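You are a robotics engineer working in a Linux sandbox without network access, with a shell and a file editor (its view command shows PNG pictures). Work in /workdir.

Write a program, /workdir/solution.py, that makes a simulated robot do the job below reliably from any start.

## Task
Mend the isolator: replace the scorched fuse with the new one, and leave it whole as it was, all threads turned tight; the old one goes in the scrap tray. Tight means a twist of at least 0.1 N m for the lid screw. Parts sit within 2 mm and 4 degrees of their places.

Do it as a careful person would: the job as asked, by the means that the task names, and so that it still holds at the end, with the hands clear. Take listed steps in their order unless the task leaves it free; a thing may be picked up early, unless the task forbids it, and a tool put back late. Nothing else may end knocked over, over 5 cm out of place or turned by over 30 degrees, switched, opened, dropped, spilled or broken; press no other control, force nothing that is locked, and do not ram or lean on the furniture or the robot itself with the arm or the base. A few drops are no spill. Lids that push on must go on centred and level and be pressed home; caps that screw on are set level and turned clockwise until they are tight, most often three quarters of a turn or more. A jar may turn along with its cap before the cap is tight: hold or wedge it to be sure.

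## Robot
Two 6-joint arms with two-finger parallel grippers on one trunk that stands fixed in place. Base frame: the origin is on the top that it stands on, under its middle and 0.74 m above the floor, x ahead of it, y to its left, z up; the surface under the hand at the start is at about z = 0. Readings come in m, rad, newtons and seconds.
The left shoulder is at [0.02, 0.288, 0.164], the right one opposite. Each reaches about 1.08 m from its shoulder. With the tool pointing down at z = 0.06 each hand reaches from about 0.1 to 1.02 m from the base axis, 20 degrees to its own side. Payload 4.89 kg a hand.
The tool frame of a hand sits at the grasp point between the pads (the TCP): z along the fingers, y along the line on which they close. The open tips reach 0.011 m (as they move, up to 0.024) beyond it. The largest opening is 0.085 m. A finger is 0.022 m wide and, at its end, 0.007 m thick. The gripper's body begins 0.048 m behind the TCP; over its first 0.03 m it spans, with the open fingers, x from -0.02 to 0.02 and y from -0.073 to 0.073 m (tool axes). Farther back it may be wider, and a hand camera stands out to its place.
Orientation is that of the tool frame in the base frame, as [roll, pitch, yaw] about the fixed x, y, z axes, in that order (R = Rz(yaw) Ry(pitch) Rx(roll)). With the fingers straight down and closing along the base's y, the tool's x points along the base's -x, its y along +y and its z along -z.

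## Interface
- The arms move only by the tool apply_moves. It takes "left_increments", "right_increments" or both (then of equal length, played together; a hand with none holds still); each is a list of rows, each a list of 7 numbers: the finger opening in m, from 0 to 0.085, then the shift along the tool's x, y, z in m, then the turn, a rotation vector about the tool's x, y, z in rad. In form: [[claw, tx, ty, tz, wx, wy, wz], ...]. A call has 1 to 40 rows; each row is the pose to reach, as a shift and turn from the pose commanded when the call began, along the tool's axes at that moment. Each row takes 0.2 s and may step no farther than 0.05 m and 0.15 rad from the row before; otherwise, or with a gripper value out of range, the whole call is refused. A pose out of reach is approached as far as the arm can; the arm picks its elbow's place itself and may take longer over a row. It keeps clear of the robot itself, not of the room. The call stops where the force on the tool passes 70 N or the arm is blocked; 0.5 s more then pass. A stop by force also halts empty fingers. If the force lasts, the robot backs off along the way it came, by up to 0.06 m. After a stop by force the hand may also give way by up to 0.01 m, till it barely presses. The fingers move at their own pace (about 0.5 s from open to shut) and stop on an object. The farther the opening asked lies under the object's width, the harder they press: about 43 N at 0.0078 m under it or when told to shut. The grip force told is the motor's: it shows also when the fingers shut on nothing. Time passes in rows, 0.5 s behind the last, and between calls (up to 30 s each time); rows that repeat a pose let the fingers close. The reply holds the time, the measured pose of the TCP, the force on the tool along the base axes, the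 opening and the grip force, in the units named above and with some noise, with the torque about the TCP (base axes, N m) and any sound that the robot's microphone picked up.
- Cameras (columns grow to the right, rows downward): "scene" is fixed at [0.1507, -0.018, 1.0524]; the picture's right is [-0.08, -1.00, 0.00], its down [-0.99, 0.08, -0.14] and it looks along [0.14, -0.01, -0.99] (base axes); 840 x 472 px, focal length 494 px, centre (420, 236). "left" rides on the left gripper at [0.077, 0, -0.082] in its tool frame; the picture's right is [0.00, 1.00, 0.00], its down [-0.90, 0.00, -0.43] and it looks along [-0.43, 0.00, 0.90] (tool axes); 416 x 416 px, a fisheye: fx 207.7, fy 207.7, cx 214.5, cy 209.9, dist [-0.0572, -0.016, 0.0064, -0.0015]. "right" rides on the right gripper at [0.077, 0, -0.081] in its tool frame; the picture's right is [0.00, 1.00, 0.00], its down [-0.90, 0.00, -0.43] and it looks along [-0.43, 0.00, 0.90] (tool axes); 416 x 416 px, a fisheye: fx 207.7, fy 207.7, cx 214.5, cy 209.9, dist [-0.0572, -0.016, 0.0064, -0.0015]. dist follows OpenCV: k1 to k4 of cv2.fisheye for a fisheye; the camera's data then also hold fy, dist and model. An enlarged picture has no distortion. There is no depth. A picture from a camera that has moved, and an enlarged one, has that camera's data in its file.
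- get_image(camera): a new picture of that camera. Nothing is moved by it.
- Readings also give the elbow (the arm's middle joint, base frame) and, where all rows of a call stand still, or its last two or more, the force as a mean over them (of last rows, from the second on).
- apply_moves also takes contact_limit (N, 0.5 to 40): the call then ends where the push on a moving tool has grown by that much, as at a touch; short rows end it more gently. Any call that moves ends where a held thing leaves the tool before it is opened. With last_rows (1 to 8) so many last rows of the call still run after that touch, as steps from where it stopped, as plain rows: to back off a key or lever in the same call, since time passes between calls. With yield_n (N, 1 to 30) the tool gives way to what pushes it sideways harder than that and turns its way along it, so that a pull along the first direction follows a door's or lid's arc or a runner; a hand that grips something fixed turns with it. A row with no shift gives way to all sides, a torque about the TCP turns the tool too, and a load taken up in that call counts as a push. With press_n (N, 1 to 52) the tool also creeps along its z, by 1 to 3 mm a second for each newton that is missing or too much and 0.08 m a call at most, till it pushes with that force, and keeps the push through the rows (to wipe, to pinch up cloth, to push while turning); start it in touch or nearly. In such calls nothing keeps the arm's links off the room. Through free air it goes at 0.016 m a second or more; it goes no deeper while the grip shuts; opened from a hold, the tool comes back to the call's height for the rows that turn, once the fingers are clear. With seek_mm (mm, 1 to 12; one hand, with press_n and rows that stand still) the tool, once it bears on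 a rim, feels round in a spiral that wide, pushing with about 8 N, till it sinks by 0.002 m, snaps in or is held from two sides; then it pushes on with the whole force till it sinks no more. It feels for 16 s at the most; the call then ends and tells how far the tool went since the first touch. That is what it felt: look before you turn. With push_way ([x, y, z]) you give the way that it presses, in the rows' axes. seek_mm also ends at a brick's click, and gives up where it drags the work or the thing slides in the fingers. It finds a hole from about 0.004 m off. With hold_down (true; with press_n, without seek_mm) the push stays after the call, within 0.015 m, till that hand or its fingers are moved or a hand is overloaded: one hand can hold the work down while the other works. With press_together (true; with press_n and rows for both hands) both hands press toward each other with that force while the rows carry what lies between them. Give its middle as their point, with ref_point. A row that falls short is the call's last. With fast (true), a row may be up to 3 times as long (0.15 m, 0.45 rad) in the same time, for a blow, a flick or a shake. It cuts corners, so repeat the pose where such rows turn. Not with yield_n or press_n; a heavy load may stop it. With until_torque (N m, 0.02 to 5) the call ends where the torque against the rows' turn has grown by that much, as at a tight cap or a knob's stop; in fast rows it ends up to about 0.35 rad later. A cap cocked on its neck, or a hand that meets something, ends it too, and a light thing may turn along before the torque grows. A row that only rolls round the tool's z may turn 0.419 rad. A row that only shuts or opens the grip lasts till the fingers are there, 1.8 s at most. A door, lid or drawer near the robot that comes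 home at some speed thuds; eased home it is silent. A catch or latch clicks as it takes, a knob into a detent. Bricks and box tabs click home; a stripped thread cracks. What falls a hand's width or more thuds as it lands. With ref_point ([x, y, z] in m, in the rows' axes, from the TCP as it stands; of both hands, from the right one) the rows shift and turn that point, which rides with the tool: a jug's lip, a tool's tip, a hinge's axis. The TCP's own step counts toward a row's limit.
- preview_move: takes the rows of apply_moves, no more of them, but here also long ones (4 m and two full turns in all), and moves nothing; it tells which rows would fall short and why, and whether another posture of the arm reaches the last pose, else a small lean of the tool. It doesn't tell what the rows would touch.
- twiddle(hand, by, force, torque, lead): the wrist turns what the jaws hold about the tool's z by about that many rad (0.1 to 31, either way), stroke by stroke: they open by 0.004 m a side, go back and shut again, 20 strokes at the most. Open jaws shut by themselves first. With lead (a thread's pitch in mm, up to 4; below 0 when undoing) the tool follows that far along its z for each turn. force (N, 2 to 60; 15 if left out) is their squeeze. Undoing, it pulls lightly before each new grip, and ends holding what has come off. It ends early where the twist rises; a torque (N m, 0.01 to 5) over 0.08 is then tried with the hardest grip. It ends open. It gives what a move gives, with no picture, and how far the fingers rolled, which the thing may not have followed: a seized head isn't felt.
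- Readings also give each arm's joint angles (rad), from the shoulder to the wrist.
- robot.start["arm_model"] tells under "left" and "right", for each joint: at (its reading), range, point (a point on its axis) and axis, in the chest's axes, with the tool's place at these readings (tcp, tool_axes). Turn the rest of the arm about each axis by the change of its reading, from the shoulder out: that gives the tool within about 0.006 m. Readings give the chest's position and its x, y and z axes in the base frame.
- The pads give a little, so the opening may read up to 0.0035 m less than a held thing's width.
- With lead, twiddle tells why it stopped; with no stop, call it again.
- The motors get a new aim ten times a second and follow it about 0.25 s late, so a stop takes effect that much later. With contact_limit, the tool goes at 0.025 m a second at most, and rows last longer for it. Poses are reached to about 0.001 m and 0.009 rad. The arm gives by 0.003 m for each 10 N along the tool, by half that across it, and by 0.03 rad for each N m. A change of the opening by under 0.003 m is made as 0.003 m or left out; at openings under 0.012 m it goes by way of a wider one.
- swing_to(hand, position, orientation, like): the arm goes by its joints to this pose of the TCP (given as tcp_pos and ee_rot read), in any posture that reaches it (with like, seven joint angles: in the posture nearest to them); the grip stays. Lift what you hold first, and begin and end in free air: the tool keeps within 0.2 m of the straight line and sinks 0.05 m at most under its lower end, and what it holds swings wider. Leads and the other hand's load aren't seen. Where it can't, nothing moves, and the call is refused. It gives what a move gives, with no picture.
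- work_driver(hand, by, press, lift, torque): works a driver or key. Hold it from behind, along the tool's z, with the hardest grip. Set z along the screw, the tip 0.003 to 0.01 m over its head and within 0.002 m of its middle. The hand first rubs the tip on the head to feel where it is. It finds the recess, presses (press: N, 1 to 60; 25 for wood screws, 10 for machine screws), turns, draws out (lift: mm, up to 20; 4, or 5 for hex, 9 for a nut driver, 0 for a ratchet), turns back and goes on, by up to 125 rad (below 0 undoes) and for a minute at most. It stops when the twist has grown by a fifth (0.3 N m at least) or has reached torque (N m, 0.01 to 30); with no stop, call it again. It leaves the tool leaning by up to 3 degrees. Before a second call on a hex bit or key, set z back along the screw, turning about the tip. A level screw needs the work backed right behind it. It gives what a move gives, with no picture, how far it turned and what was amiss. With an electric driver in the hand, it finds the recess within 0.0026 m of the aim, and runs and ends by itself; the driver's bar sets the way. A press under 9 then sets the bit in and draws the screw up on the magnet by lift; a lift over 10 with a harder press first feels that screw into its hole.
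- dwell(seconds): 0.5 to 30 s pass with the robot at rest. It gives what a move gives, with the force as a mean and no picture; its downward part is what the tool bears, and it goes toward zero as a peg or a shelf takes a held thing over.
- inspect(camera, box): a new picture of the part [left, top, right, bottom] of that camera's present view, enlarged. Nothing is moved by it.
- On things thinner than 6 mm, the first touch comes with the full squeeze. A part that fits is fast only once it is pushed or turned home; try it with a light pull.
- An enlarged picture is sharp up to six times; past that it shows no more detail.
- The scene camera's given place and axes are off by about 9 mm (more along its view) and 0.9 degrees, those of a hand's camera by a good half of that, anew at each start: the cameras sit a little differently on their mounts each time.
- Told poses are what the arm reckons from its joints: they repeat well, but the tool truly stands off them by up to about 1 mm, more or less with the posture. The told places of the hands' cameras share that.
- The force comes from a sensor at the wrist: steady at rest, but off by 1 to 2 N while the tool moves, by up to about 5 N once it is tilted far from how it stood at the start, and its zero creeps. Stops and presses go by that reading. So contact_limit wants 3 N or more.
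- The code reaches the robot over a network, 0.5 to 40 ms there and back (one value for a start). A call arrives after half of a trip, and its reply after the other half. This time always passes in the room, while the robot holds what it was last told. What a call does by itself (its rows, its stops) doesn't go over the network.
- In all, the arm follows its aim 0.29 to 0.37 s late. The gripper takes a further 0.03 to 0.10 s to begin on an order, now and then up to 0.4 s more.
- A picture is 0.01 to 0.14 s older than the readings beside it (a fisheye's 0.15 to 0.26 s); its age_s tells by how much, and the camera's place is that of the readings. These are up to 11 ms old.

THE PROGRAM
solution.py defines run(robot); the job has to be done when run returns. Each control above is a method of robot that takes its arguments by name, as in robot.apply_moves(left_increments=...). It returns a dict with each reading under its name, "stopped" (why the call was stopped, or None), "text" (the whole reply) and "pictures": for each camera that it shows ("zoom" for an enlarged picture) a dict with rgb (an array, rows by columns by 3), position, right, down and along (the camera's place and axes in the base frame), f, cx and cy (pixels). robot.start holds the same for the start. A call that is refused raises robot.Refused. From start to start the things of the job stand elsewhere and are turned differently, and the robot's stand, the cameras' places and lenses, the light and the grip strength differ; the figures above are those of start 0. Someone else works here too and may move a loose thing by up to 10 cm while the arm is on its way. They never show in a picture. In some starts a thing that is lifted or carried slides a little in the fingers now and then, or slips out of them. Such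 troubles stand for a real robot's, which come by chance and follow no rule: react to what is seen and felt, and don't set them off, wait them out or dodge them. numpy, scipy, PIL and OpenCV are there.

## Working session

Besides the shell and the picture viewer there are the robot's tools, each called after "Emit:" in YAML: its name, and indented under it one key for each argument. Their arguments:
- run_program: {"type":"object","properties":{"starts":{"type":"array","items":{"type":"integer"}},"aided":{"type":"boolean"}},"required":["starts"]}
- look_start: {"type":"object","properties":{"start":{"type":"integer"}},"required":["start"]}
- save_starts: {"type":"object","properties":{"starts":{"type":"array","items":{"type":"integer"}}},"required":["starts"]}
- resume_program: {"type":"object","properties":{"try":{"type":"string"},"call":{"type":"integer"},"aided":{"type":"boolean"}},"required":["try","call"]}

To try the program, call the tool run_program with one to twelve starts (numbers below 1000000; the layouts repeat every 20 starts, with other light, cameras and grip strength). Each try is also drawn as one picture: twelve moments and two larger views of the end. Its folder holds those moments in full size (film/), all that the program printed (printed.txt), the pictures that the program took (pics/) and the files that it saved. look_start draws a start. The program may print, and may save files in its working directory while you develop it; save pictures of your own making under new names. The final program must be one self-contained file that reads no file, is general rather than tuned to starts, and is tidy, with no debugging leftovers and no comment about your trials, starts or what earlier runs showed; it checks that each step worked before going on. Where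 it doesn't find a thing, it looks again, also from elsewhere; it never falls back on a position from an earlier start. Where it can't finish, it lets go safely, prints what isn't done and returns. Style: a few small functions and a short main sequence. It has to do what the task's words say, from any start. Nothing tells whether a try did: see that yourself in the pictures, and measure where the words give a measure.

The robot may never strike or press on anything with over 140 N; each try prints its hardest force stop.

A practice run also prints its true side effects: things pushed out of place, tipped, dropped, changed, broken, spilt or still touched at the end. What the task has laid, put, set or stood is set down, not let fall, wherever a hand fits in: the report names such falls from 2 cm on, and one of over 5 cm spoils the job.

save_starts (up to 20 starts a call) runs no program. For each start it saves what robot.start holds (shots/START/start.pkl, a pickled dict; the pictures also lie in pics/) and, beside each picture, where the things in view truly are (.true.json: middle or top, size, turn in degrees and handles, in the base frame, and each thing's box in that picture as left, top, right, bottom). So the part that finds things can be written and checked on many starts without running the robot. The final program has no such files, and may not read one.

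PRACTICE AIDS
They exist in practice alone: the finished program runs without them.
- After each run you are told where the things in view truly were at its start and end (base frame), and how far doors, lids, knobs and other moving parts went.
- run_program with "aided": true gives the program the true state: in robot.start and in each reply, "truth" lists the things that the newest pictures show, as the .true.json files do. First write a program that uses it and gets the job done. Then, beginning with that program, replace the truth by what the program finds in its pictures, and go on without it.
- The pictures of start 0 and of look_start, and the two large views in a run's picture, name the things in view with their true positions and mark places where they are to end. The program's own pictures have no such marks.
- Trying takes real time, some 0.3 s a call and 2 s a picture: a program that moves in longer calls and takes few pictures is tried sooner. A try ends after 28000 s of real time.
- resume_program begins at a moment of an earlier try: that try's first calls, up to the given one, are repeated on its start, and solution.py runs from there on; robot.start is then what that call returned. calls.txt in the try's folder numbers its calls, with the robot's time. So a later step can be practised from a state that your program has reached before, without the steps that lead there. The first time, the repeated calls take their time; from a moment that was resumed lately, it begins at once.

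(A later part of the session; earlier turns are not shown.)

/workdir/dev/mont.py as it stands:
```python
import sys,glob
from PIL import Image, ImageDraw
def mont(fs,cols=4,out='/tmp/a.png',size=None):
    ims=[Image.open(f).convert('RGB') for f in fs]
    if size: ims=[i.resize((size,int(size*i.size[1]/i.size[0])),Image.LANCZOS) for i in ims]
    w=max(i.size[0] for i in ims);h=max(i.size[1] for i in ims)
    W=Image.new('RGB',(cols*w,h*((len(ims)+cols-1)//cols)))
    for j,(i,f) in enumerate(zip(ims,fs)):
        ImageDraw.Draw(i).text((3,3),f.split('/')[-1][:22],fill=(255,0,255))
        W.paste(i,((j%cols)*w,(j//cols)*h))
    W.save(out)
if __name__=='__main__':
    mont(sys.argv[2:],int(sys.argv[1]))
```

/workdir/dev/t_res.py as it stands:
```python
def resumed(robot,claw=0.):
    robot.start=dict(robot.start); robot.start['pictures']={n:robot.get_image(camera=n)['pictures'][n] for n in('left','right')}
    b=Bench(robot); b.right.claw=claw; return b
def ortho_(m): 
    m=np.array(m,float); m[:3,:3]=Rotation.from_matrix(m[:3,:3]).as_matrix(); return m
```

Emit:
resume_program:
  try: "021_start0"
  call: 73
  aided: true

```text
start 0: the program ran to its end; ended at 177 s after 24 calls; force stops 0; side effects: wj drivers power is still touched; picture: runs/022_start0/film.png
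truly, at the start (base frame, m): isolator middle [0.219, -0.066, 0.026], turned -84.0 degrees; isolator lid middle [0.225, -0.065, 0.059], turned -84.0 degrees; new fuse middle [0.46, -0.15, 0.011], turned -80.0 degrees; lid screw middle [0.216, 0.023, 0.049], turned -84.0 degrees; lid screw middle [0.235, -0.152, 0.049], turned -84.0 degrees; orange service plug middle [0.231, -0.113, 0.057], turned -84.0 degrees; scrap top [0.37, 0.185, 0.004], turned -88.0 degrees; electric cross screwdriver middle [0.434, -0.406, 0.159], turned -72.0 degrees; way bar (green end pushed in: it drives in; red: o middle [0.429, -0.407, 0.108], slid to 0.005 (shut -0.005, open 0.005); leaflet middle [0.692, -0.159, 0.133], turned -90.0 degrees; electric cross screwdriver shaft middle [0.435, -0.406, 0.055], turned to -0.0 degrees (shut 0.0, open 360.0); tool block middle [0.435, -0.405, 0.035], turned -72.0 degrees; fuse rest middle [0.4, -0.255, 0.009], turned -87.0 degrees; scrap tray middle [0.37, 0.185, 0.011], turned -88.0 degrees; screw stand middle [0.315, -0.255, 0.009], turned -92.0 degrees
truly, at the end (base frame, m): isolator middle [0.219, -0.066, 0.026], turned -84.0 degrees; isolator lid middle [0.225, -0.063, 0.062], turned -83.0 degrees; new fuse middle [0.46, -0.15, 0.011], turned -80.0 degrees; lid screw middle [0.211, 0.026, 0.057], turned 52.0 degrees; lid screw middle [0.235, -0.152, 0.052], turned -92.0 degrees; orange service plug middle [0.36, 0.03, 0.027], turned -84.0 degrees; scrap top [0.37, 0.185, 0.004], turned -88.0 degrees; electric cross screwdriver middle [0.213, 0.022, 0.251], turned 17.0 degrees; way bar (green end pushed in: it drives in; red: o middle [0.213, 0.026, 0.2], slid to -0.005 (shut -0.005, open 0.005); electric cross screwdriver shaft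 middle [0.216, 0.021, 0.147], turned to 3989.9 degrees (shut 0.0, open 360.0); scrap tray middle [0.37, 0.185, 0.011], turned -88.0 degrees; screw stand middle [0.315, -0.255, 0.009], turned -92.0 degrees; fuse rest middle [0.4, -0.255, 0.009], turned -87.0 degrees
truly, parts that move: way bar (green end pushed in: it drives in; red: o slides from -5 (shut) to 5 (open) mm: 5 at the start, -5 to 5 on the way, -5 at the end; electric cross screwdriver shaft turns from 0 (shut) to 360 (open) degrees: -0 at the start, -0 to 3989.9 on the way, 3989.9 at the end
   settle [-0.6771 -0.2204  0.127 ]
   settle [ 0.337  -0.1782  0.227 ]
   settle [ 0.337  -0.1782  0.227 ]
   [8 t151] stopped in row 3 (right hand): CONTACT; the commanded pose now lies on the row's line, as far along as the tool got
off 0.004 touch [4.337  0.0218 0.227 ] [-0.5  0.8 -1.7]
   press [ 1.3246  0.3239 -2.059 ] [-1.8  1.   2.4] [-0.22  0.36 -0.08]
   press [ 1.6805  0.7445 -0.6595] [-2.1  0.8  6.5] [-0.25  0.26 -0.1 ]
      T [('lid screw', [0.216, 0.023, 0.049], -84.0, 0, None), ('lid screw', [0.235, -0.152, 0.052], -92.0, 0, None), ('electric cro', [0.238, -0.153, 0.116], None, None, 1694.9)]
   settle [-0.1677 -0.0989 -0.3728]
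   settle [-0.1677 -0.1989 -0.3728]
   settle [ 0.0323 -0.3989  0.7272]
   [19 t168] stopped in row 4 (right hand): CONTACT; the commanded pose now lies on the row's line, as far along as the tool got
off -0.004 touch [-3.8677 -0.2989 -1.0728] [-0.1  0.5 -2.6]
   press [-5.1378 -4.5809 -0.8295] [ 0.7 -3.6 12. ] [-1.19 -0.32 -0.16]
   press [2.1415 4.7212 1.2031] [1.4 3.9 8.6] [ 0.4  -0.49 -0.12]
      T [('lid screw', [0.211, 0.027, 0.056], 47.0, 8, None), ('lid screw', [0.235, -0.152, 0.052], -92.0, 0, None), ('electric cro', [0.216, 0.022, 0.117], None, None, 3989.9)]
```

```bash
cd /workdir; cut -c1-230 runs/022_start0/printed.txt | sed 's/the commanded pose.*//'
```

```text
   settle [-0.6771 -0.2204  0.127 ]
   settle [ 0.337  -0.1782  0.227 ]
   settle [ 0.337  -0.1782  0.227 ]
   [8 t151] stopped in row 3 (right hand): CONTACT; 
off 0.004 touch [4.337  0.0218 0.227 ] [-0.5  0.8 -1.7]
   press [ 1.3246  0.3239 -2.059 ] [-1.8  1.   2.4] [-0.22  0.36 -0.08]
   press [ 1.6805  0.7445 -0.6595] [-2.1  0.8  6.5] [-0.25  0.26 -0.1 ]
      T [('lid screw', [0.216, 0.023, 0.049], -84.0, 0, None), ('lid screw', [0.235, -0.152, 0.052], -92.0, 0, None), ('electric cro', [0.238, -0.153, 0.116], None, None, 1694.9)]
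   settle [-0.1677 -0.0989 -0.3728]
   settle [-0.1677 -0.1989 -0.3728]
   settle [ 0.0323 -0.3989  0.7272]
   [19 t168] stopped in row 4 (right hand): CONTACT; 
off -0.004 touch [-3.8677 -0.2989 -1.0728] [-0.1  0.5 -2.6]
   press [-5.1378 -4.5809 -0.8295] [ 0.7 -3.6 12. ] [-1.19 -0.32 -0.16]
   press [2.1415 4.7212 1.2031] [1.4 3.9 8.6] [ 0.4  -0.49 -0.12]
      T [('lid screw', [0.211, 0.027, 0.056], 47.0, 8, None), ('lid screw', [0.235, -0.152, 0.052], -92.0, 0, None), ('electric cro', [0.216, 0.022, 0.117], None, None, 3989.9)]
```

```bash
cd /workdir; ls runs/022_start0/film; python3 dev/mont.py 4 $(ls runs/022_start0/pics/*zoom.png | tail -4)
```

```text
00_0s.png
01_13s.png
02_38s.png
03_49s.png
04_62s.png
05_74s.png
06_94s.png
07_109s.png
08_123s.png
09_141s.png
10_168s.png
11_177s.png
```

View /tmp/a.png

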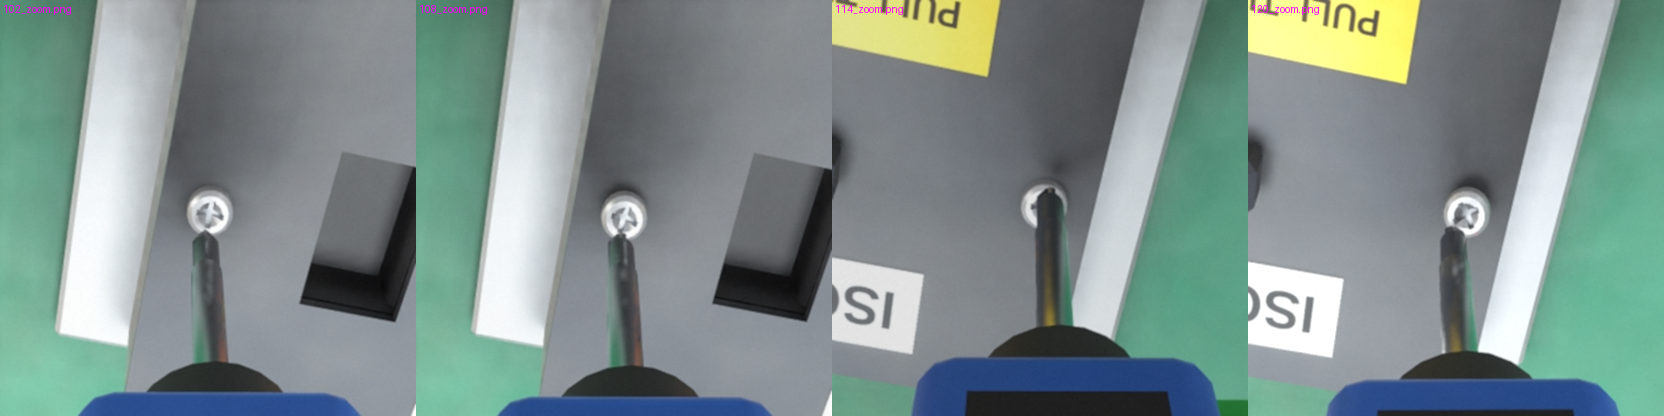

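```bash
cd /workdir; ls; ls dev dev/src runs; cat dev/mk.sh; cat dev/src/a_geom.py dev/src/b0_parts.py
```

```text
dev
pics
runs
shots
solution.py
start0
dev:
e1.py
e10.py
e11.py
e12.py
e2.py
e3.py
e4.py
e5.py
e6.py
e7.py
e8.py
e9.py
kin.py
lib0.py
mk.sh
mont.py
src
t1.py
t2.py
t3.py
t_common.py
t_res.py
util.py

dev/src:
a_geom.py
b0_parts.py
c_vision.py
d_arm.py
e_bench.py

runs:
002_start9
003_start0
004_start0
005_start0
006_start0
007_start0
008_start0
009_start0
010_start0
011_start0
012_start0
013_start0
014_start0
015_start0
016_start0
017_start16
018_start0
018_start1
018_start12
018_start14
018_start16
018_start19
018_start6
018_start7
019_start0
020_start1
020_start12
020_start14
020_start16
020_start19
020_start6
020_start7
021_start0
022_start0
#!/bin/bash
# mk.sh test : src/*.py + t_common.py + test -> solution.py ; mk.sh alone : final
cd /workdir/dev
if [ -z "$1" ]; then cat src/*.py > ../solution.py; else cat src/*.py t_common.py t_res.py $1.py > ../solution.py; fi
"""Mend the isolator: swap its scorched fuse for the new one and close it up again."""
from functools import cached_property

import cv2
import numpy as np
from numpy.linalg import inv, norm
from scipy.optimize import least_squares
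from scipy.spatial import ConvexHull
from scipy.spatial.transform import Rotation

UP = np.array([0., 0., 1.])


class Failed(Exception):
    """A step that could not be done."""


# ---------------------------------------------------------------- poses (4 x 4 matrices)

def at(x=0., y=0., z=0., yaw=0.):
    return spin(0, 0, yaw, (x, y, z))


def spin(wx, wy, wz, shift=(0, 0, 0)):
    pose = np.eye(4)
    pose[:3, :3], pose[:3, 3] = Rotation.from_rotvec([wx, wy, wz]).as_matrix(), shift
    return pose


def down(x, y, z, yaw=0., lean=0.):
    """Fingers down; the camera looks along yaw, and a negative lean lowers it."""
    return at(x, y, z, yaw) @ spin(0, np.pi + lean, 0)


def raised(pose, height):
    return at(z=height) @ pose


def carry(pose, points):
    return np.asarray(points, float) @ pose[:3, :3].T + pose[:3, 3]


def rotvec(pose):
    return Rotation.from_matrix(pose[:3, :3]).as_rotvec()


def heading(pose):
    """Yaw of a level part or of a tool that leans about its closing axis."""
    return np.arctan2(-pose[0, 1], pose[1, 1])


def wrap(angle):
    return (angle + np.pi) % (2 * np.pi) - np.pi


def apart(a, b):
    return norm(a[:2, 3] - b[:2, 3])


# ---------------------------------------------------------------- the things of the job

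def both(half, middle=0.):
    return middle - half, middle + half


def cuboid(x, y, z):
    return np.array([(a, b, c) for a in x for b in y for c in z], float)


def post(radius, z, x=0., y=0.):
    return np.array([(x + radius * np.cos(a), y + radius * np.sin(a), c) for a in np.arange(24) * np.pi / 12 for c in z])


def roller(radius, x):
    return post(radius, x)[:, ::-1] + UP * 0.011


def rounded(half_x, half_y, z, radius):
    ball = np.array([v for v in np.ndindex(3, 3, 3) if v != (1, 1, 1)]) - 1.
    core = cuboid(both(half_x - radius), both(half_y - radius), (z[0] + radius, z[1] - radius))
    points = (core[:, None] + radius * ball / norm(ball, axis=1, keepdims=True)).reshape(-1, 3)
    return points[ConvexHull(points).vertices]


class Part:
    """A thing's looks, as coloured convex patches (later ones in front), with its foot at the origin."""

    def __init__(self, name, patches, period=np.pi, **handling):
        self.name, self.patches, self.period = name, patches, period
        self.__dict__.update(handling)
        corners = np.vstack([points for _, points in patches])
        low, high = corners.min(axis=0), corners.max(axis=0)
        self.middle, self.half = (low + high) / 2, (high - low) / 2
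        border = np.array([v for v in np.ndindex(5, 5) if {0, 4} & set(v)]) / 2 - 1
        self.ring = self.middle + np.c_[border * (self.half[:2] + 0.006), np.zeros(len(border))]
        self.spots, random = [], np.random.default_rng(0)
        for colour, points in patches:
            a, b = points[random.integers(len(points), size=(2, 24))]
            inside = a + (b - a) * random.random((24, 1))
            self.spots.append((colour, 0.85 * inside + 0.15 * points.mean(axis=0)))


LID = Part('lid', [('dark', cuboid(both(0.1), both(0.055), (0, 0.009))),
                   ('pale', cuboid(both(0.0425, -0.02), both(0.011, 0.0345), [0.009])),
                   ('yellow', cuboid(both(0.05, -0.02), both(0.011, -0.036), [0.009]))], 2 * np.pi)
FUSE = Part('new fuse', [('other', roller(0.011, (-0.029, -0.005))), ('other', roller(0.011, (0.005, 0.029))),
                         ('pale', roller(0.0105, (-0.014, -0.005))), ('pale', roller(0.0105, (0.005, 0.014)))])
TRAY = Part('scrap tray', [('red', rounded(0.065, 0.05, (0, 0.022), 0.003))])
STAND = Part('screw stand', [('orange', cuboid(both(0.04), both(0.02), (0, 0.004)))])
DRIVER = Part('screwdriver', [('blue', rounded(0.021, 0.021, (0.112, 0.22), 0.005))], np.pi / 2)
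BLOCK = Part('tool block', [('orange', cuboid(both(0.0525), both(0.035), (0, 0.07)))])
PLUG = Part('plug', [('orange', cuboid(both(0.017), both(0.024), (0.025, 0.028))), ('orange', rounded(0.008, 0.021, (0.028, 0.054), 0.003))])
GUARD = Part('guard', [('yellow', cuboid(both(0.044), both(0.038), (0, 0.014)))])
BOX = Part('isolator', [('pale', cuboid(both(0.122), (-0.075, 0.062), (0, 0.052)))], 2 * np.pi)
```

```bash
cd /workdir; cat dev/src/c_vision.py
```

```text
# ---------------------------------------------------------------- seeing

# For each colour, the mix of red, green and blue that falls where a patch of it ends.
CONTRAST = {'orange': (1, -1, 0), 'red': (1, -1, 0), 'yellow': (0.5, 0.5, -1), 'blue': (-0.5, -0.5, 1),
            'pale': (1, 0, 0), 'dark': (0.5, -1, 0), 'other': (1, -1.5, 0.5), 'green': (-1, 1.5, -0.5)}
GRID = np.stack(np.meshgrid(np.arange(-0.05, 0.8, 0.005), np.arange(-0.75, 0.6, 0.005), 0., indexing='ij'), -1)[:, :, 0]


def ramp(value, low, high):
    return np.clip((value - low) / (high - low), 0, 1)


def sample(image, pixels, outside=0.):
    flat = pixels.reshape(-1, 2).astype(np.float32)
    flat = np.pad(flat, ((0, -len(flat) % 1024), (0, 0))).reshape(-1, 1024, 2)
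    values = cv2.remap(image, flat, None, cv2.INTER_LINEAR, borderValue=outside)
    return values.ravel()[:pixels.size // 2].reshape(pixels.shape[:-1])


def camera_pose(data):
    return np.vstack([np.c_[data['right'], data['down'], data['along'], data['position']], [0, 0, 0, 1]])


def project(lens, points):
    """Pixels of points given in the camera's frame."""
    x, y, z = np.moveaxis(points, -1, 0)
    scale = 1 / np.maximum(z, 0.01)
    if lens.get('model') == 'fisheye':
        radius = np.hypot(x, y) + 1e-9
        angle = np.arctan2(radius, z)
        scale = angle * np.polyval([*lens['dist'][::-1], 1], angle ** 2) / radius
    return np.stack([lens['f'] * x * scale + lens['cx'], lens.get('fy', lens['f']) * y * scale + lens['cy']], -1)


class Picture:
    """A hand camera's picture, placed by the hand's pose and the camera's measured mounting error."""

    def __init__(self, data, hand_pose, gap, mount):
        self.data, self.hand_pose, self.gap = data, hand_pose, gap
        self.rgb = cv2.GaussianBlur(data['rgb'].astype(np.float32), (0, 0), 0.7)
        self.told = camera_pose(data)
        self.to_camera = inv(self.told @ mount)
        self.clear = np.zeros(self.rgb.shape[:2], np.float32)
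        self.clear[3:-3, 3:-3] = 1
        for sign in (1, -1):
            self.cover(carry(hand_pose, cuboid(both(0.012), sign * (gap / 2 + np.array([0, 0.01])), (-0.03, 0.026 - 1.8 * gap ** 2))))
            self.cover(carry(hand_pose, cuboid(both(0.016), sign * (gap / 2 + np.array([0.002, 0.035])), (-0.06, -0.012))))
        self.cover(carry(hand_pose, cuboid((-0.1, 0.02), both(0.075), (-0.065, -0.035))))

    def cover(self, points):
        cv2.fillConvexPoly(self.clear, cv2.convexHull(self.project(points).astype(np.int32)), 0)

    def project(self, points):
        return project(self.data, carry(self.to_camera, points))

    @cached_property
    def colours(self):
        """How much each pixel is of each colour, from 0 to 1."""
        red, green, blue = np.moveaxis(np.log(self.rgb + 8), -1, 0)
        warm, cool, light = red - green, blue - green, np.log(self.rgb.max(axis=2) + 8)
        mat = ramp(-warm, 0.17, 0.3) * ramp(-cool, -0.1, 0.03)
        light -= np.median(light[mat > 0.5]) if (mat > 0.5).mean() > 0.05 else np.log(135)
        grey = ramp(-np.hypot(warm, cool), -0.3, -0.15)
        return {'green': mat, 'other': 1 - mat,
                'orange': ramp(warm, 0.17, 0.3) * ramp(-cool, 0.08, 0.2),
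                'red': ramp(warm, 0.45, 0.7) * ramp(cool, -0.35, -0.2),
                'yellow': ramp(-cool, 0.25, 0.45) * ramp(-np.abs(warm - 0.07), -0.28, -0.16),
                'blue': ramp(cool, 0.12, 0.3) * ramp(-warm, 0, 0.15),
                'pale': grey * ramp(light, -0.05, 0.2),
                'dark': grey * ramp(-light, -0.25, -0.05) * ramp(light, -1.2, -0.9),
                'black': ramp(-light, 0.5, 0.8)}

    def likeness(self, colour, points, unseen=0.4):
        image = self.colours[colour] * self.clear + unseen * (1 - self.clear)
        return sample(image.astype(np.float32), self.project(points), unseen)

    def pixels_per_metre(self, point):
        return self.data['f'] / norm(carry(self.to_camera, point))


def search(picture, part, poses):
    """Score many poses of a part at once by the colours that the picture has there."""
    def placed(points):
        return np.einsum('nij,kj->nki', poses[:, :3, :3], points) + poses[:, None, :3, 3]
    score = np.ones(len(poses))
    for colour, points in part.spots:
        score *= 0.1 + 0.9 * picture.likeness(colour, placed(points)).mean(axis=1)
    around = 1 - picture.likeness(part.patches[0][0], placed(part.ring)).mean(axis=1)
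    return score ** (1 / len(part.spots)) * around


def lattice(centre, span, step, yaws, heights=(0,)):
    """Level poses round a centre pose."""
    offsets = np.arange(-round(span / step), round(span / step) + 1) * step
    places = np.stack(np.meshgrid(offsets, offsets, heights), -1).reshape(-1, 3) + centre[:3, 3]
    return spread(places, [at(yaw=yaw) @ centre for yaw in yaws])


def spread(places, turns):
    poses = np.tile(np.array(turns), (len(places), 1, 1))
    poses[:, :3, 3] = np.repeat(places, len(turns), axis=0)
    return poses


def best_of(picture, part, poses):
    scores = np.concatenate([search(picture, part, chunk) for chunk in np.array_split(poses, len(poses) // 20000 + 1)])
    return poses[scores.argmax()], scores.max()


def detect(picture, part, height):
    """The likeliest level pose of a part anywhere on the mat, and its score."""
    colour, points = part.patches[-1]
    key, circle = points.mean(axis=0), post(1, [0])[::2]
    places = GRID.reshape(-1, 3) + UP * (height + key[2])
    places = places[picture.likeness(colour, places[:, None] + 0.002 * circle, 0).mean(axis=1) > 0.4]
    places = places[picture.likeness('green', places[:, None] + (norm(part.half[:2]) + 0.03) * circle).mean(axis=1) > 0.3]
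    if not len(places):
        return None, 0.
    poses = spread(places, [at(yaw=yaw) for yaw in np.arange(0, part.period, np.pi / 24)]) @ at(*-key)
    return best_of(picture, part, lattice(best_of(picture, part, poses)[0], 0.006, 0.002, np.radians(np.arange(-6, 7, 2))))


def outlines(picture, patches, pose):
    """For each convex patch: its colour, and the visible points of its outline with their normals in the picture."""
    hulls = [picture.project(carry(pose, points)).astype(np.float32) for _, points in patches]
    for index, (colour, points) in enumerate(patches):
        order = cv2.convexHull(hulls[index], returnPoints=False).ravel()
        corners = hulls[index][np.r_[order, order[0]]]
        length = np.r_[0, np.cumsum(norm(np.diff(corners, axis=0), axis=1))]
        marks = np.linspace(0, length[-1], int(np.clip(length[-1] / 5, 16, 120)), endpoint=False) + 0.5
        rim = np.stack([np.interp(marks, length, axis) for axis in points[np.r_[order, order[0]]].T], 1)
        along = np.diff(corners, axis=0)[np.minimum(np.searchsorted(length, marks) - 1, len(order) - 1)]
        normals = along[:, ::-1] * [1, -1] / (norm(along, axis=1, keepdims=True) + 1e-9)
        free = picture.clear.copy()
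        for other, (tint, _) in enumerate(patches):
            if other > index or (other < index and tint == colour):
                cv2.fillConvexPoly(free, cv2.convexHull(hulls[other].round().astype(np.int32)), 0)
        seen = sample(free, picture.project(carry(pose, rim)) + 2 * normals) > 0.99
        if colour in CONTRAST:
            yield colour, rim[seen], normals[seen]


def edges(picture, patches, pose, reach):
    """Outline points, normals, and where along each normal the picture has the edge (nan: nowhere within reach)."""
    steps, found = np.arange(-round(2 * reach) - 2, round(2 * reach) + 3) / 2, []
    for colour, rim, normals in outlines(picture, patches, pose):
        if not len(rim):
            continue
        pixels = picture.project(carry(pose, rim))
        profile = sample(picture.rgb @ np.float32(CONTRAST[colour]), pixels[:, None] + steps[:, None] * normals[:, None], np.nan)
        fall = np.nan_to_num(profile[:, :-2] - profile[:, 2:])
        peaks = (fall[:, 1:-1] >= fall[:, :-2]) & (fall[:, 1:-1] > fall[:, 2:])
        best = np.argmax(peaks * fall[:, 1:-1] * np.exp(-0.7 * (steps[2:-2] / reach) ** 2), axis=1)
        before, peak, after = (fall[np.arange(len(best)), best + k] for k in range(3))
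        offset = steps[2:-2][best] + 0.25 * (before - after) / np.minimum(before - 2 * peak + after, -1e-6)
        offset[(peak < 2.5) | ~peaks[np.arange(len(best)), best]] = np.nan
        found.append((rim, normals, (pixels * normals).sum(1) + offset))
    return [np.concatenate(column) for column in zip(*found)] if found else (np.zeros((0, 3)), np.zeros((0, 2)), np.zeros(0))


def misfit(picture, pose, rim, normals, goal):
    return np.nan_to_num((picture.project(carry(pose, rim)) * normals).sum(1) - goal, nan=99.)


def fit(picture, patches, place, start, reach=0.004, slack=None):
    """Refine the numbers that place() makes a pose of; gives them and the share of the outline that matches.

    With slack, each number is drawn toward zero as by one pixel's misfit at that size."""
    numbers = np.array(start, float)
    scale = picture.pixels_per_metre(carry(place(numbers), patches[0][1].mean(axis=0)))
    for share in (1, 0.7, 0.4, 0.25, 0.25):
        width = max(reach * share * scale, 2.5)
        matches = edges(picture, patches, place(numbers), width)
        if np.isfinite(matches[2]).sum() < 10:
            return numbers, 0.

        def errors(values):
            error = misfit(picture, place(values), *matches)
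            pull = [] if slack is None else values / slack
            return np.r_[error / (1 + (4 * error / width) ** 2) ** 0.5, pull]
        numbers = least_squares(errors, numbers, x_scale='jac', max_nfev=20).x
    error = misfit(picture, place(numbers), *edges(picture, patches, place(numbers), width))
    return numbers, (np.abs(error) < max(1.2, 0.0006 * scale)).sum() / max(len(error), 30)


def calibrate(views, part, pose):
    """The camera's mounting error, from pictures of one resting part taken from all sides."""
    level = [*pose[:2, 3], heading(pose)]
    matches = []
    for picture in views:
        near = best_of(picture, part, lattice(pose, 0.03, 0.003, np.radians([-4, -2, 0, 2, 4]), (-0.012, 0, 0.012)))[0]
        numbers, _ = fit(picture, part.patches, lambda n: near @ at(*n), np.zeros(4), 0.006)
        matches.append(edges(picture, part.patches, near @ at(*numbers), 2.5))

    def errors(n):
        for picture in views:
            picture.to_camera = inv(picture.told @ spin(*n[3:6], n[6:9]))
        found = [misfit(picture, at(n[0], n[1], pose[2, 3], n[2]), *m)[np.isfinite(m[2])] for picture, m in zip(views, matches)]
        return np.r_[np.concatenate(found), n[3:6] / 0.02, n[6:9] / 0.01]
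    result = least_squares(errors, [*level, 0, 0, 0, 0, 0, 0], x_scale='jac', loss='soft_l1')
    result = least_squares(errors, result.x, x_scale='jac', loss='cauchy', f_scale=0.6)
    n = result.x
    return spin(*n[3:6], n[6:9]), at(n[0], n[1], pose[2, 3], n[2]), np.median(np.abs(result.fun))
```

```bash
cd /workdir; cat dev/src/d_arm.py dev/src/e_bench.py
```

```text
# ---------------------------------------------------------------- arms

def arm_shape(side, pose):
    """Swing angle, wrist roll and link spheres of the arm at a tool pose; None if out of reach."""
    base, z = np.array([0.06, -0.42 * side, 0.164]), pose[:3, 2]
    wrist = pose[:3, 3] - 0.242 * z
    dx, dy, _ = wrist - base
    if np.hypot(dx, dy) < 0.15:
        return None
    swing = np.arctan2(dy, dx) - side * np.arcsin(0.134 / np.hypot(dx, dy))
    out = np.array([np.cos(swing), np.sin(swing), 0])
    inward = side * np.cross(UP, out)
    link = -side * np.cross(inward, z)
    link /= max(norm(link), 1e-6)
    knuckle = wrist - 0.1 * link
    fore = knuckle - 0.127 * inward
    reach, rise = (fore - base) @ out, (fore - base)[2]
    span = np.hypot(reach, rise)
    if not 0.14 < span < 0.8:
        return None
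    pitch = np.arctan2(rise, reach) + np.arccos((0.425 ** 2 + span ** 2 - 0.392 ** 2) / (0.85 * span))
    elbow = base + 0.425 * (np.cos(pitch) * out + np.sin(pitch) * UP)
    centres = np.vstack([np.linspace(base, elbow, 7) + 0.145 * inward, np.linspace(elbow, fore, 7), knuckle, wrist])
    roll = np.arctan2(pose[:3, 0] @ np.cross(z, link), -pose[:3, 0] @ link)
    return swing, roll, np.c_[centres, np.full(len(centres), 0.065)]


GRIPPER = np.array([[0, 0.035, -0.06, 0.033], [0, -0.035, -0.06, 0.033], [0, 0, -0.11, 0.047],
                    [0, 0, -0.175, 0.05], [0.08, 0, -0.095, 0.032]])
POST = (at(0.02, 0, 0.5), np.array([0.05, 0.04, 0.5]))


def box_distance(points, pose, half):
    outside = np.abs(carry(inv(pose), points)) - half
    return norm(np.maximum(outside, 0), axis=1) + np.minimum(outside.max(axis=1), 0)


class Hand:
    """One arm with its gripper and camera."""

    def __init__(self, robot, name):
        self.robot, self.name = robot, name
        self.side = 1 if name == 'right' else -1
        self.claw = 0.085
        self.mount = np.eye(4)
        self.load, self.hold = None, np.eye(4)
        self.read(robot.start)
        self.lens = robot.start['pictures'][name]
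        self.camera = inv(self.pose) @ camera_pose(self.lens)

    def read(self, reply):
        self.pose = np.eye(4)
        self.pose[:3, :3] = Rotation.from_euler('xyz', reply[self.name + '_ee_rot']).as_matrix()
        self.pose[:3, 3] = reply[self.name + '_tcp_pos']
        self.force = np.array(reply[self.name + '_ft_force'])
        self.moment = np.array(reply[self.name + '_moment'])
        self.gap = reply[self.name + '_finger_gap']
        self.text, self.stopped = reply['text'], reply['stopped']

    def extras(self):
        """Spheres for the fingers and the load, in the tool's frame."""
        balls = [[0, sign * (self.gap / 2 + 0.005), z, 0.013] for sign in (1, -1) for z in (0.011, -0.015)]
        if self.load:
            points = np.vstack([self.load.ring + UP * sign * self.load.half[2] for sign in (1, 0, -1)])
            balls += list(np.c_[carry(self.hold, points), np.zeros(len(points))])
        return np.array(balls)

    def rows(self, poses):
        steps = [inv(self.pose) @ pose for pose in poses]
        return {self.name + '_increments': [[self.claw, *map(float, s[:3, 3]), *map(float, rotvec(s))] for s in steps]}

    def play(self, poses, **options):
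        """Run through the poses, one row each; False if the call was stopped."""
        while poses:
            self.read(self.robot.apply_moves(**self.rows(poses[:20]), **options))
            poses = poses[20:]
            if self.stopped:
                return False
            if poses:
                poses = line(self.pose, poses[0]) + poses[1:]
        return True

    def slide(self, goal, step=0.04, rest=0, **options):
        return self.play(line(self.pose, goal, step) + [goal] * rest, **options)

    def jaws(self, opening):
        self.claw = opening
        self.play([self.pose] * 3)

    def settle(self, goal, point=(0, 0, 0), within=0.0003):
        """Go to the goal and correct until a point that rides with the tool is in place."""
        for _ in range(4):
            self.slide(goal, rest=1)
            if norm(carry(goal, point) - carry(self.pose, point)) < within:
                break

    def wide(self):
        return Picture(self.robot.get_image(camera=self.name)['pictures'][self.name], self.pose, self.gap, self.mount)

    def zoom(self, points):
        """An enlarged picture that takes in the points."""
        pixels = project(self.lens, carry(inv(self.pose @ self.camera @ self.mount), points))
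        half = np.clip(np.ptp(pixels, axis=0).max() / 2, 33, 120)
        middle = np.clip((pixels.min(axis=0) + pixels.max(axis=0)) / 2, half, len(self.lens['rgb']) - 1 - half)
        reply = self.robot.inspect(camera=self.name, box=[int(v) for v in (*(middle - half), *(middle + half))])
        return Picture(reply['pictures']['zoom'], self.pose, self.gap, self.mount)


def line(start, goal, step=0.04):
    shift, turn = goal[:3, 3] - start[:3, 3], rotvec(inv(start) @ goal)
    count = int(max(norm(shift) / step, norm(turn) / 0.13)) + 1
    return [at(*shift * k) @ start @ spin(*turn * k) for k in np.arange(1, count + 1) / count]


def sweep(side, start, goal, curved):
    """Rows from start to goal, straight or round the arm's base, without winding up the wrist."""
    base = np.array([0.06, -0.42 * side])
    ends = [complex(*(pose[:2, 3] - base)) for pose in (start, goal)]
    (swing0, roll0, _), (swing1, roll1, _) = arm_shape(side, start), arm_shape(side, goal)
    yaw = swing1 - swing0 + roll1 - roll0
    yaw += wrap(heading(goal) - heading(start) - yaw)
    rest = rotvec(inv(at(yaw=yaw) @ start) @ goal)
    count = int(max(1.6 * norm(goal[:3, 3] - start[:3, 3]) / 0.045, (abs(yaw) + norm(rest)) / 0.13)) + 1
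    poses = []
    for k in np.arange(1, count + 1) / count:
        point = ends[0] * (ends[1] / ends[0]) ** k if curved else ends[0] + (ends[1] - ends[0]) * k
        pose = at(yaw=yaw * k) @ start @ spin(*rest * k)
        pose[:3, 3] = *(base + [point.real, point.imag]), start[2, 3] + (goal[2, 3] - start[2, 3]) * k
        poses.append(pose)
    return poses


# ---------------------------------------------------------------- the bench and the ways across it

HIGH = 0.37
REST = {'right': down(0.37, -0.3, HIGH), 'left': down(0.38, 0.47, HIGH)}


class Bench:
    """The two hands and what is known of the things before them."""

    def __init__(self, robot):
        self.right, self.left = Hand(robot, 'right'), Hand(robot, 'left')
        self.where = {}
        self.free = self.from_tall = np.ones(GRID.shape[:2], np.float32)

    def on_map(self, image, points):
        return sample(image, (points[..., 1::-1] - GRID[0, 0, 1::-1]) / 0.005)

    def survey(self):
        """Look over the whole mat; notes its free part and where the tall leaflet stands."""
        pictures = []
        for y in sorted((-0.45, -0.15, 0.15), reverse=bool(self.right.pose[1, 3] > -0.15)):
            self.travel(self.right, down(0.37, y, HIGH))
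            pictures.append(self.right.wide())
        taken = np.uint8(np.max([picture.likeness('green', GRID, 0) for picture in pictures], axis=0) < 0.5)
        large = cv2.morphologyEx(taken, cv2.MORPH_OPEN, np.ones((35, 35), np.uint8))
        tall = cv2.dilate(large, np.ones((9, 9), np.uint8)) * taken * (GRID[..., 0] > 0.37)
        self.free, self.from_tall = (0.005 * cv2.distanceTransform(np.uint8(1 - m), cv2.DIST_L2, 5) for m in (taken, tall))
        return pictures

    def clearance(self, hand, pose, ignore=(), moving=False):
        """The least distance of an arm from all else; on the move, its fingers and load count too."""
        shape = arm_shape(hand.side, pose)
        if shape is None or abs(shape[1]) > 2.95:
            return -1.
        tool = np.vstack([GRIPPER, hand.extras()]) if moving else GRIPPER
        tool = np.c_[carry(pose, tool[:, :3]), tool[:, 3]]
        balls = np.vstack([tool, shape[2]])
        centres, radii = balls[:, :3], balls[:, 3]
        gaps = [centres[:, 2], box_distance(centres, *POST),
                np.maximum(self.on_map(self.from_tall, centres) + 0.15 * centres[:, 2] + (centres[:, 0] < 0.2), centres[:, 2] - 0.27)]
        gaps += [box_distance(centres, place @ at(*part.middle), part.half)
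                 for part, place in self.where.items() if part not in ignore and part is not hand.load]
        other = self.left if hand is self.right else self.right
        others = np.vstack([np.c_[carry(other.pose, GRIPPER[:, :3]), GRIPPER[:, 3]], arm_shape(other.side, other.pose)[2]])
        return min((np.min(gaps, axis=0) - radii).min(), between(balls, others), between(tool, shape[2][:4]))

    def travel(self, hand, goal):
        """Go by the lowest way that is clear: up, across and down."""
        start, best = hand.pose, (-np.inf, None)
        if arm_shape(hand.side, goal) is None:
            raise Failed('a place is out of reach')
        wanted = min(0.02, *(self.clearance(hand, pose, moving=True) - 0.002 for pose in (start, goal)))
        lowest = max(start[2, 3], goal[2, 3])
        for level in [lowest] + [z for z in (0.17, 0.23, 0.3, HIGH, 0.45) if z > lowest]:
            over = [raised(pose, level - pose[2, 3]) for pose in (start, goal)]
            for curved in (False, True) if all(arm_shape(hand.side, pose) for pose in over) else ():
                rows = line(start, over[0]) + sweep(hand.side, *over, curved) + line(over[1], goal)
                room = min(wanted, *(self.clearance(hand, pose, moving=True) for pose in rows))
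                if room > best[0] + 0.002:
                    best = room, rows
            if best[0] >= wanted - 0.002:
                break
        if best[0] < -0.02 or not hand.play(best[1] + [goal]) or norm(hand.pose[:3, 3] - goal[:3, 3]) > 0.005:
            raise Failed('the way is blocked')

    def choose(self, hand, options, ignore=()):
        """Of options (cost, the tool poses it needs, value), the value of the best one with room for the arm."""
        def worth(option):
            room = min(self.clearance(hand, pose, ignore) for pose in option[1])
            return 40 * min(room, 0.03) - 5 * (room < 0) - option[0]
        return max(options, key=worth)[2]


def between(balls, others):
    return (norm(balls[:, None, :3] - others[:, :3], axis=2) - balls[:, 3:] - others[:, 3]).min()
```

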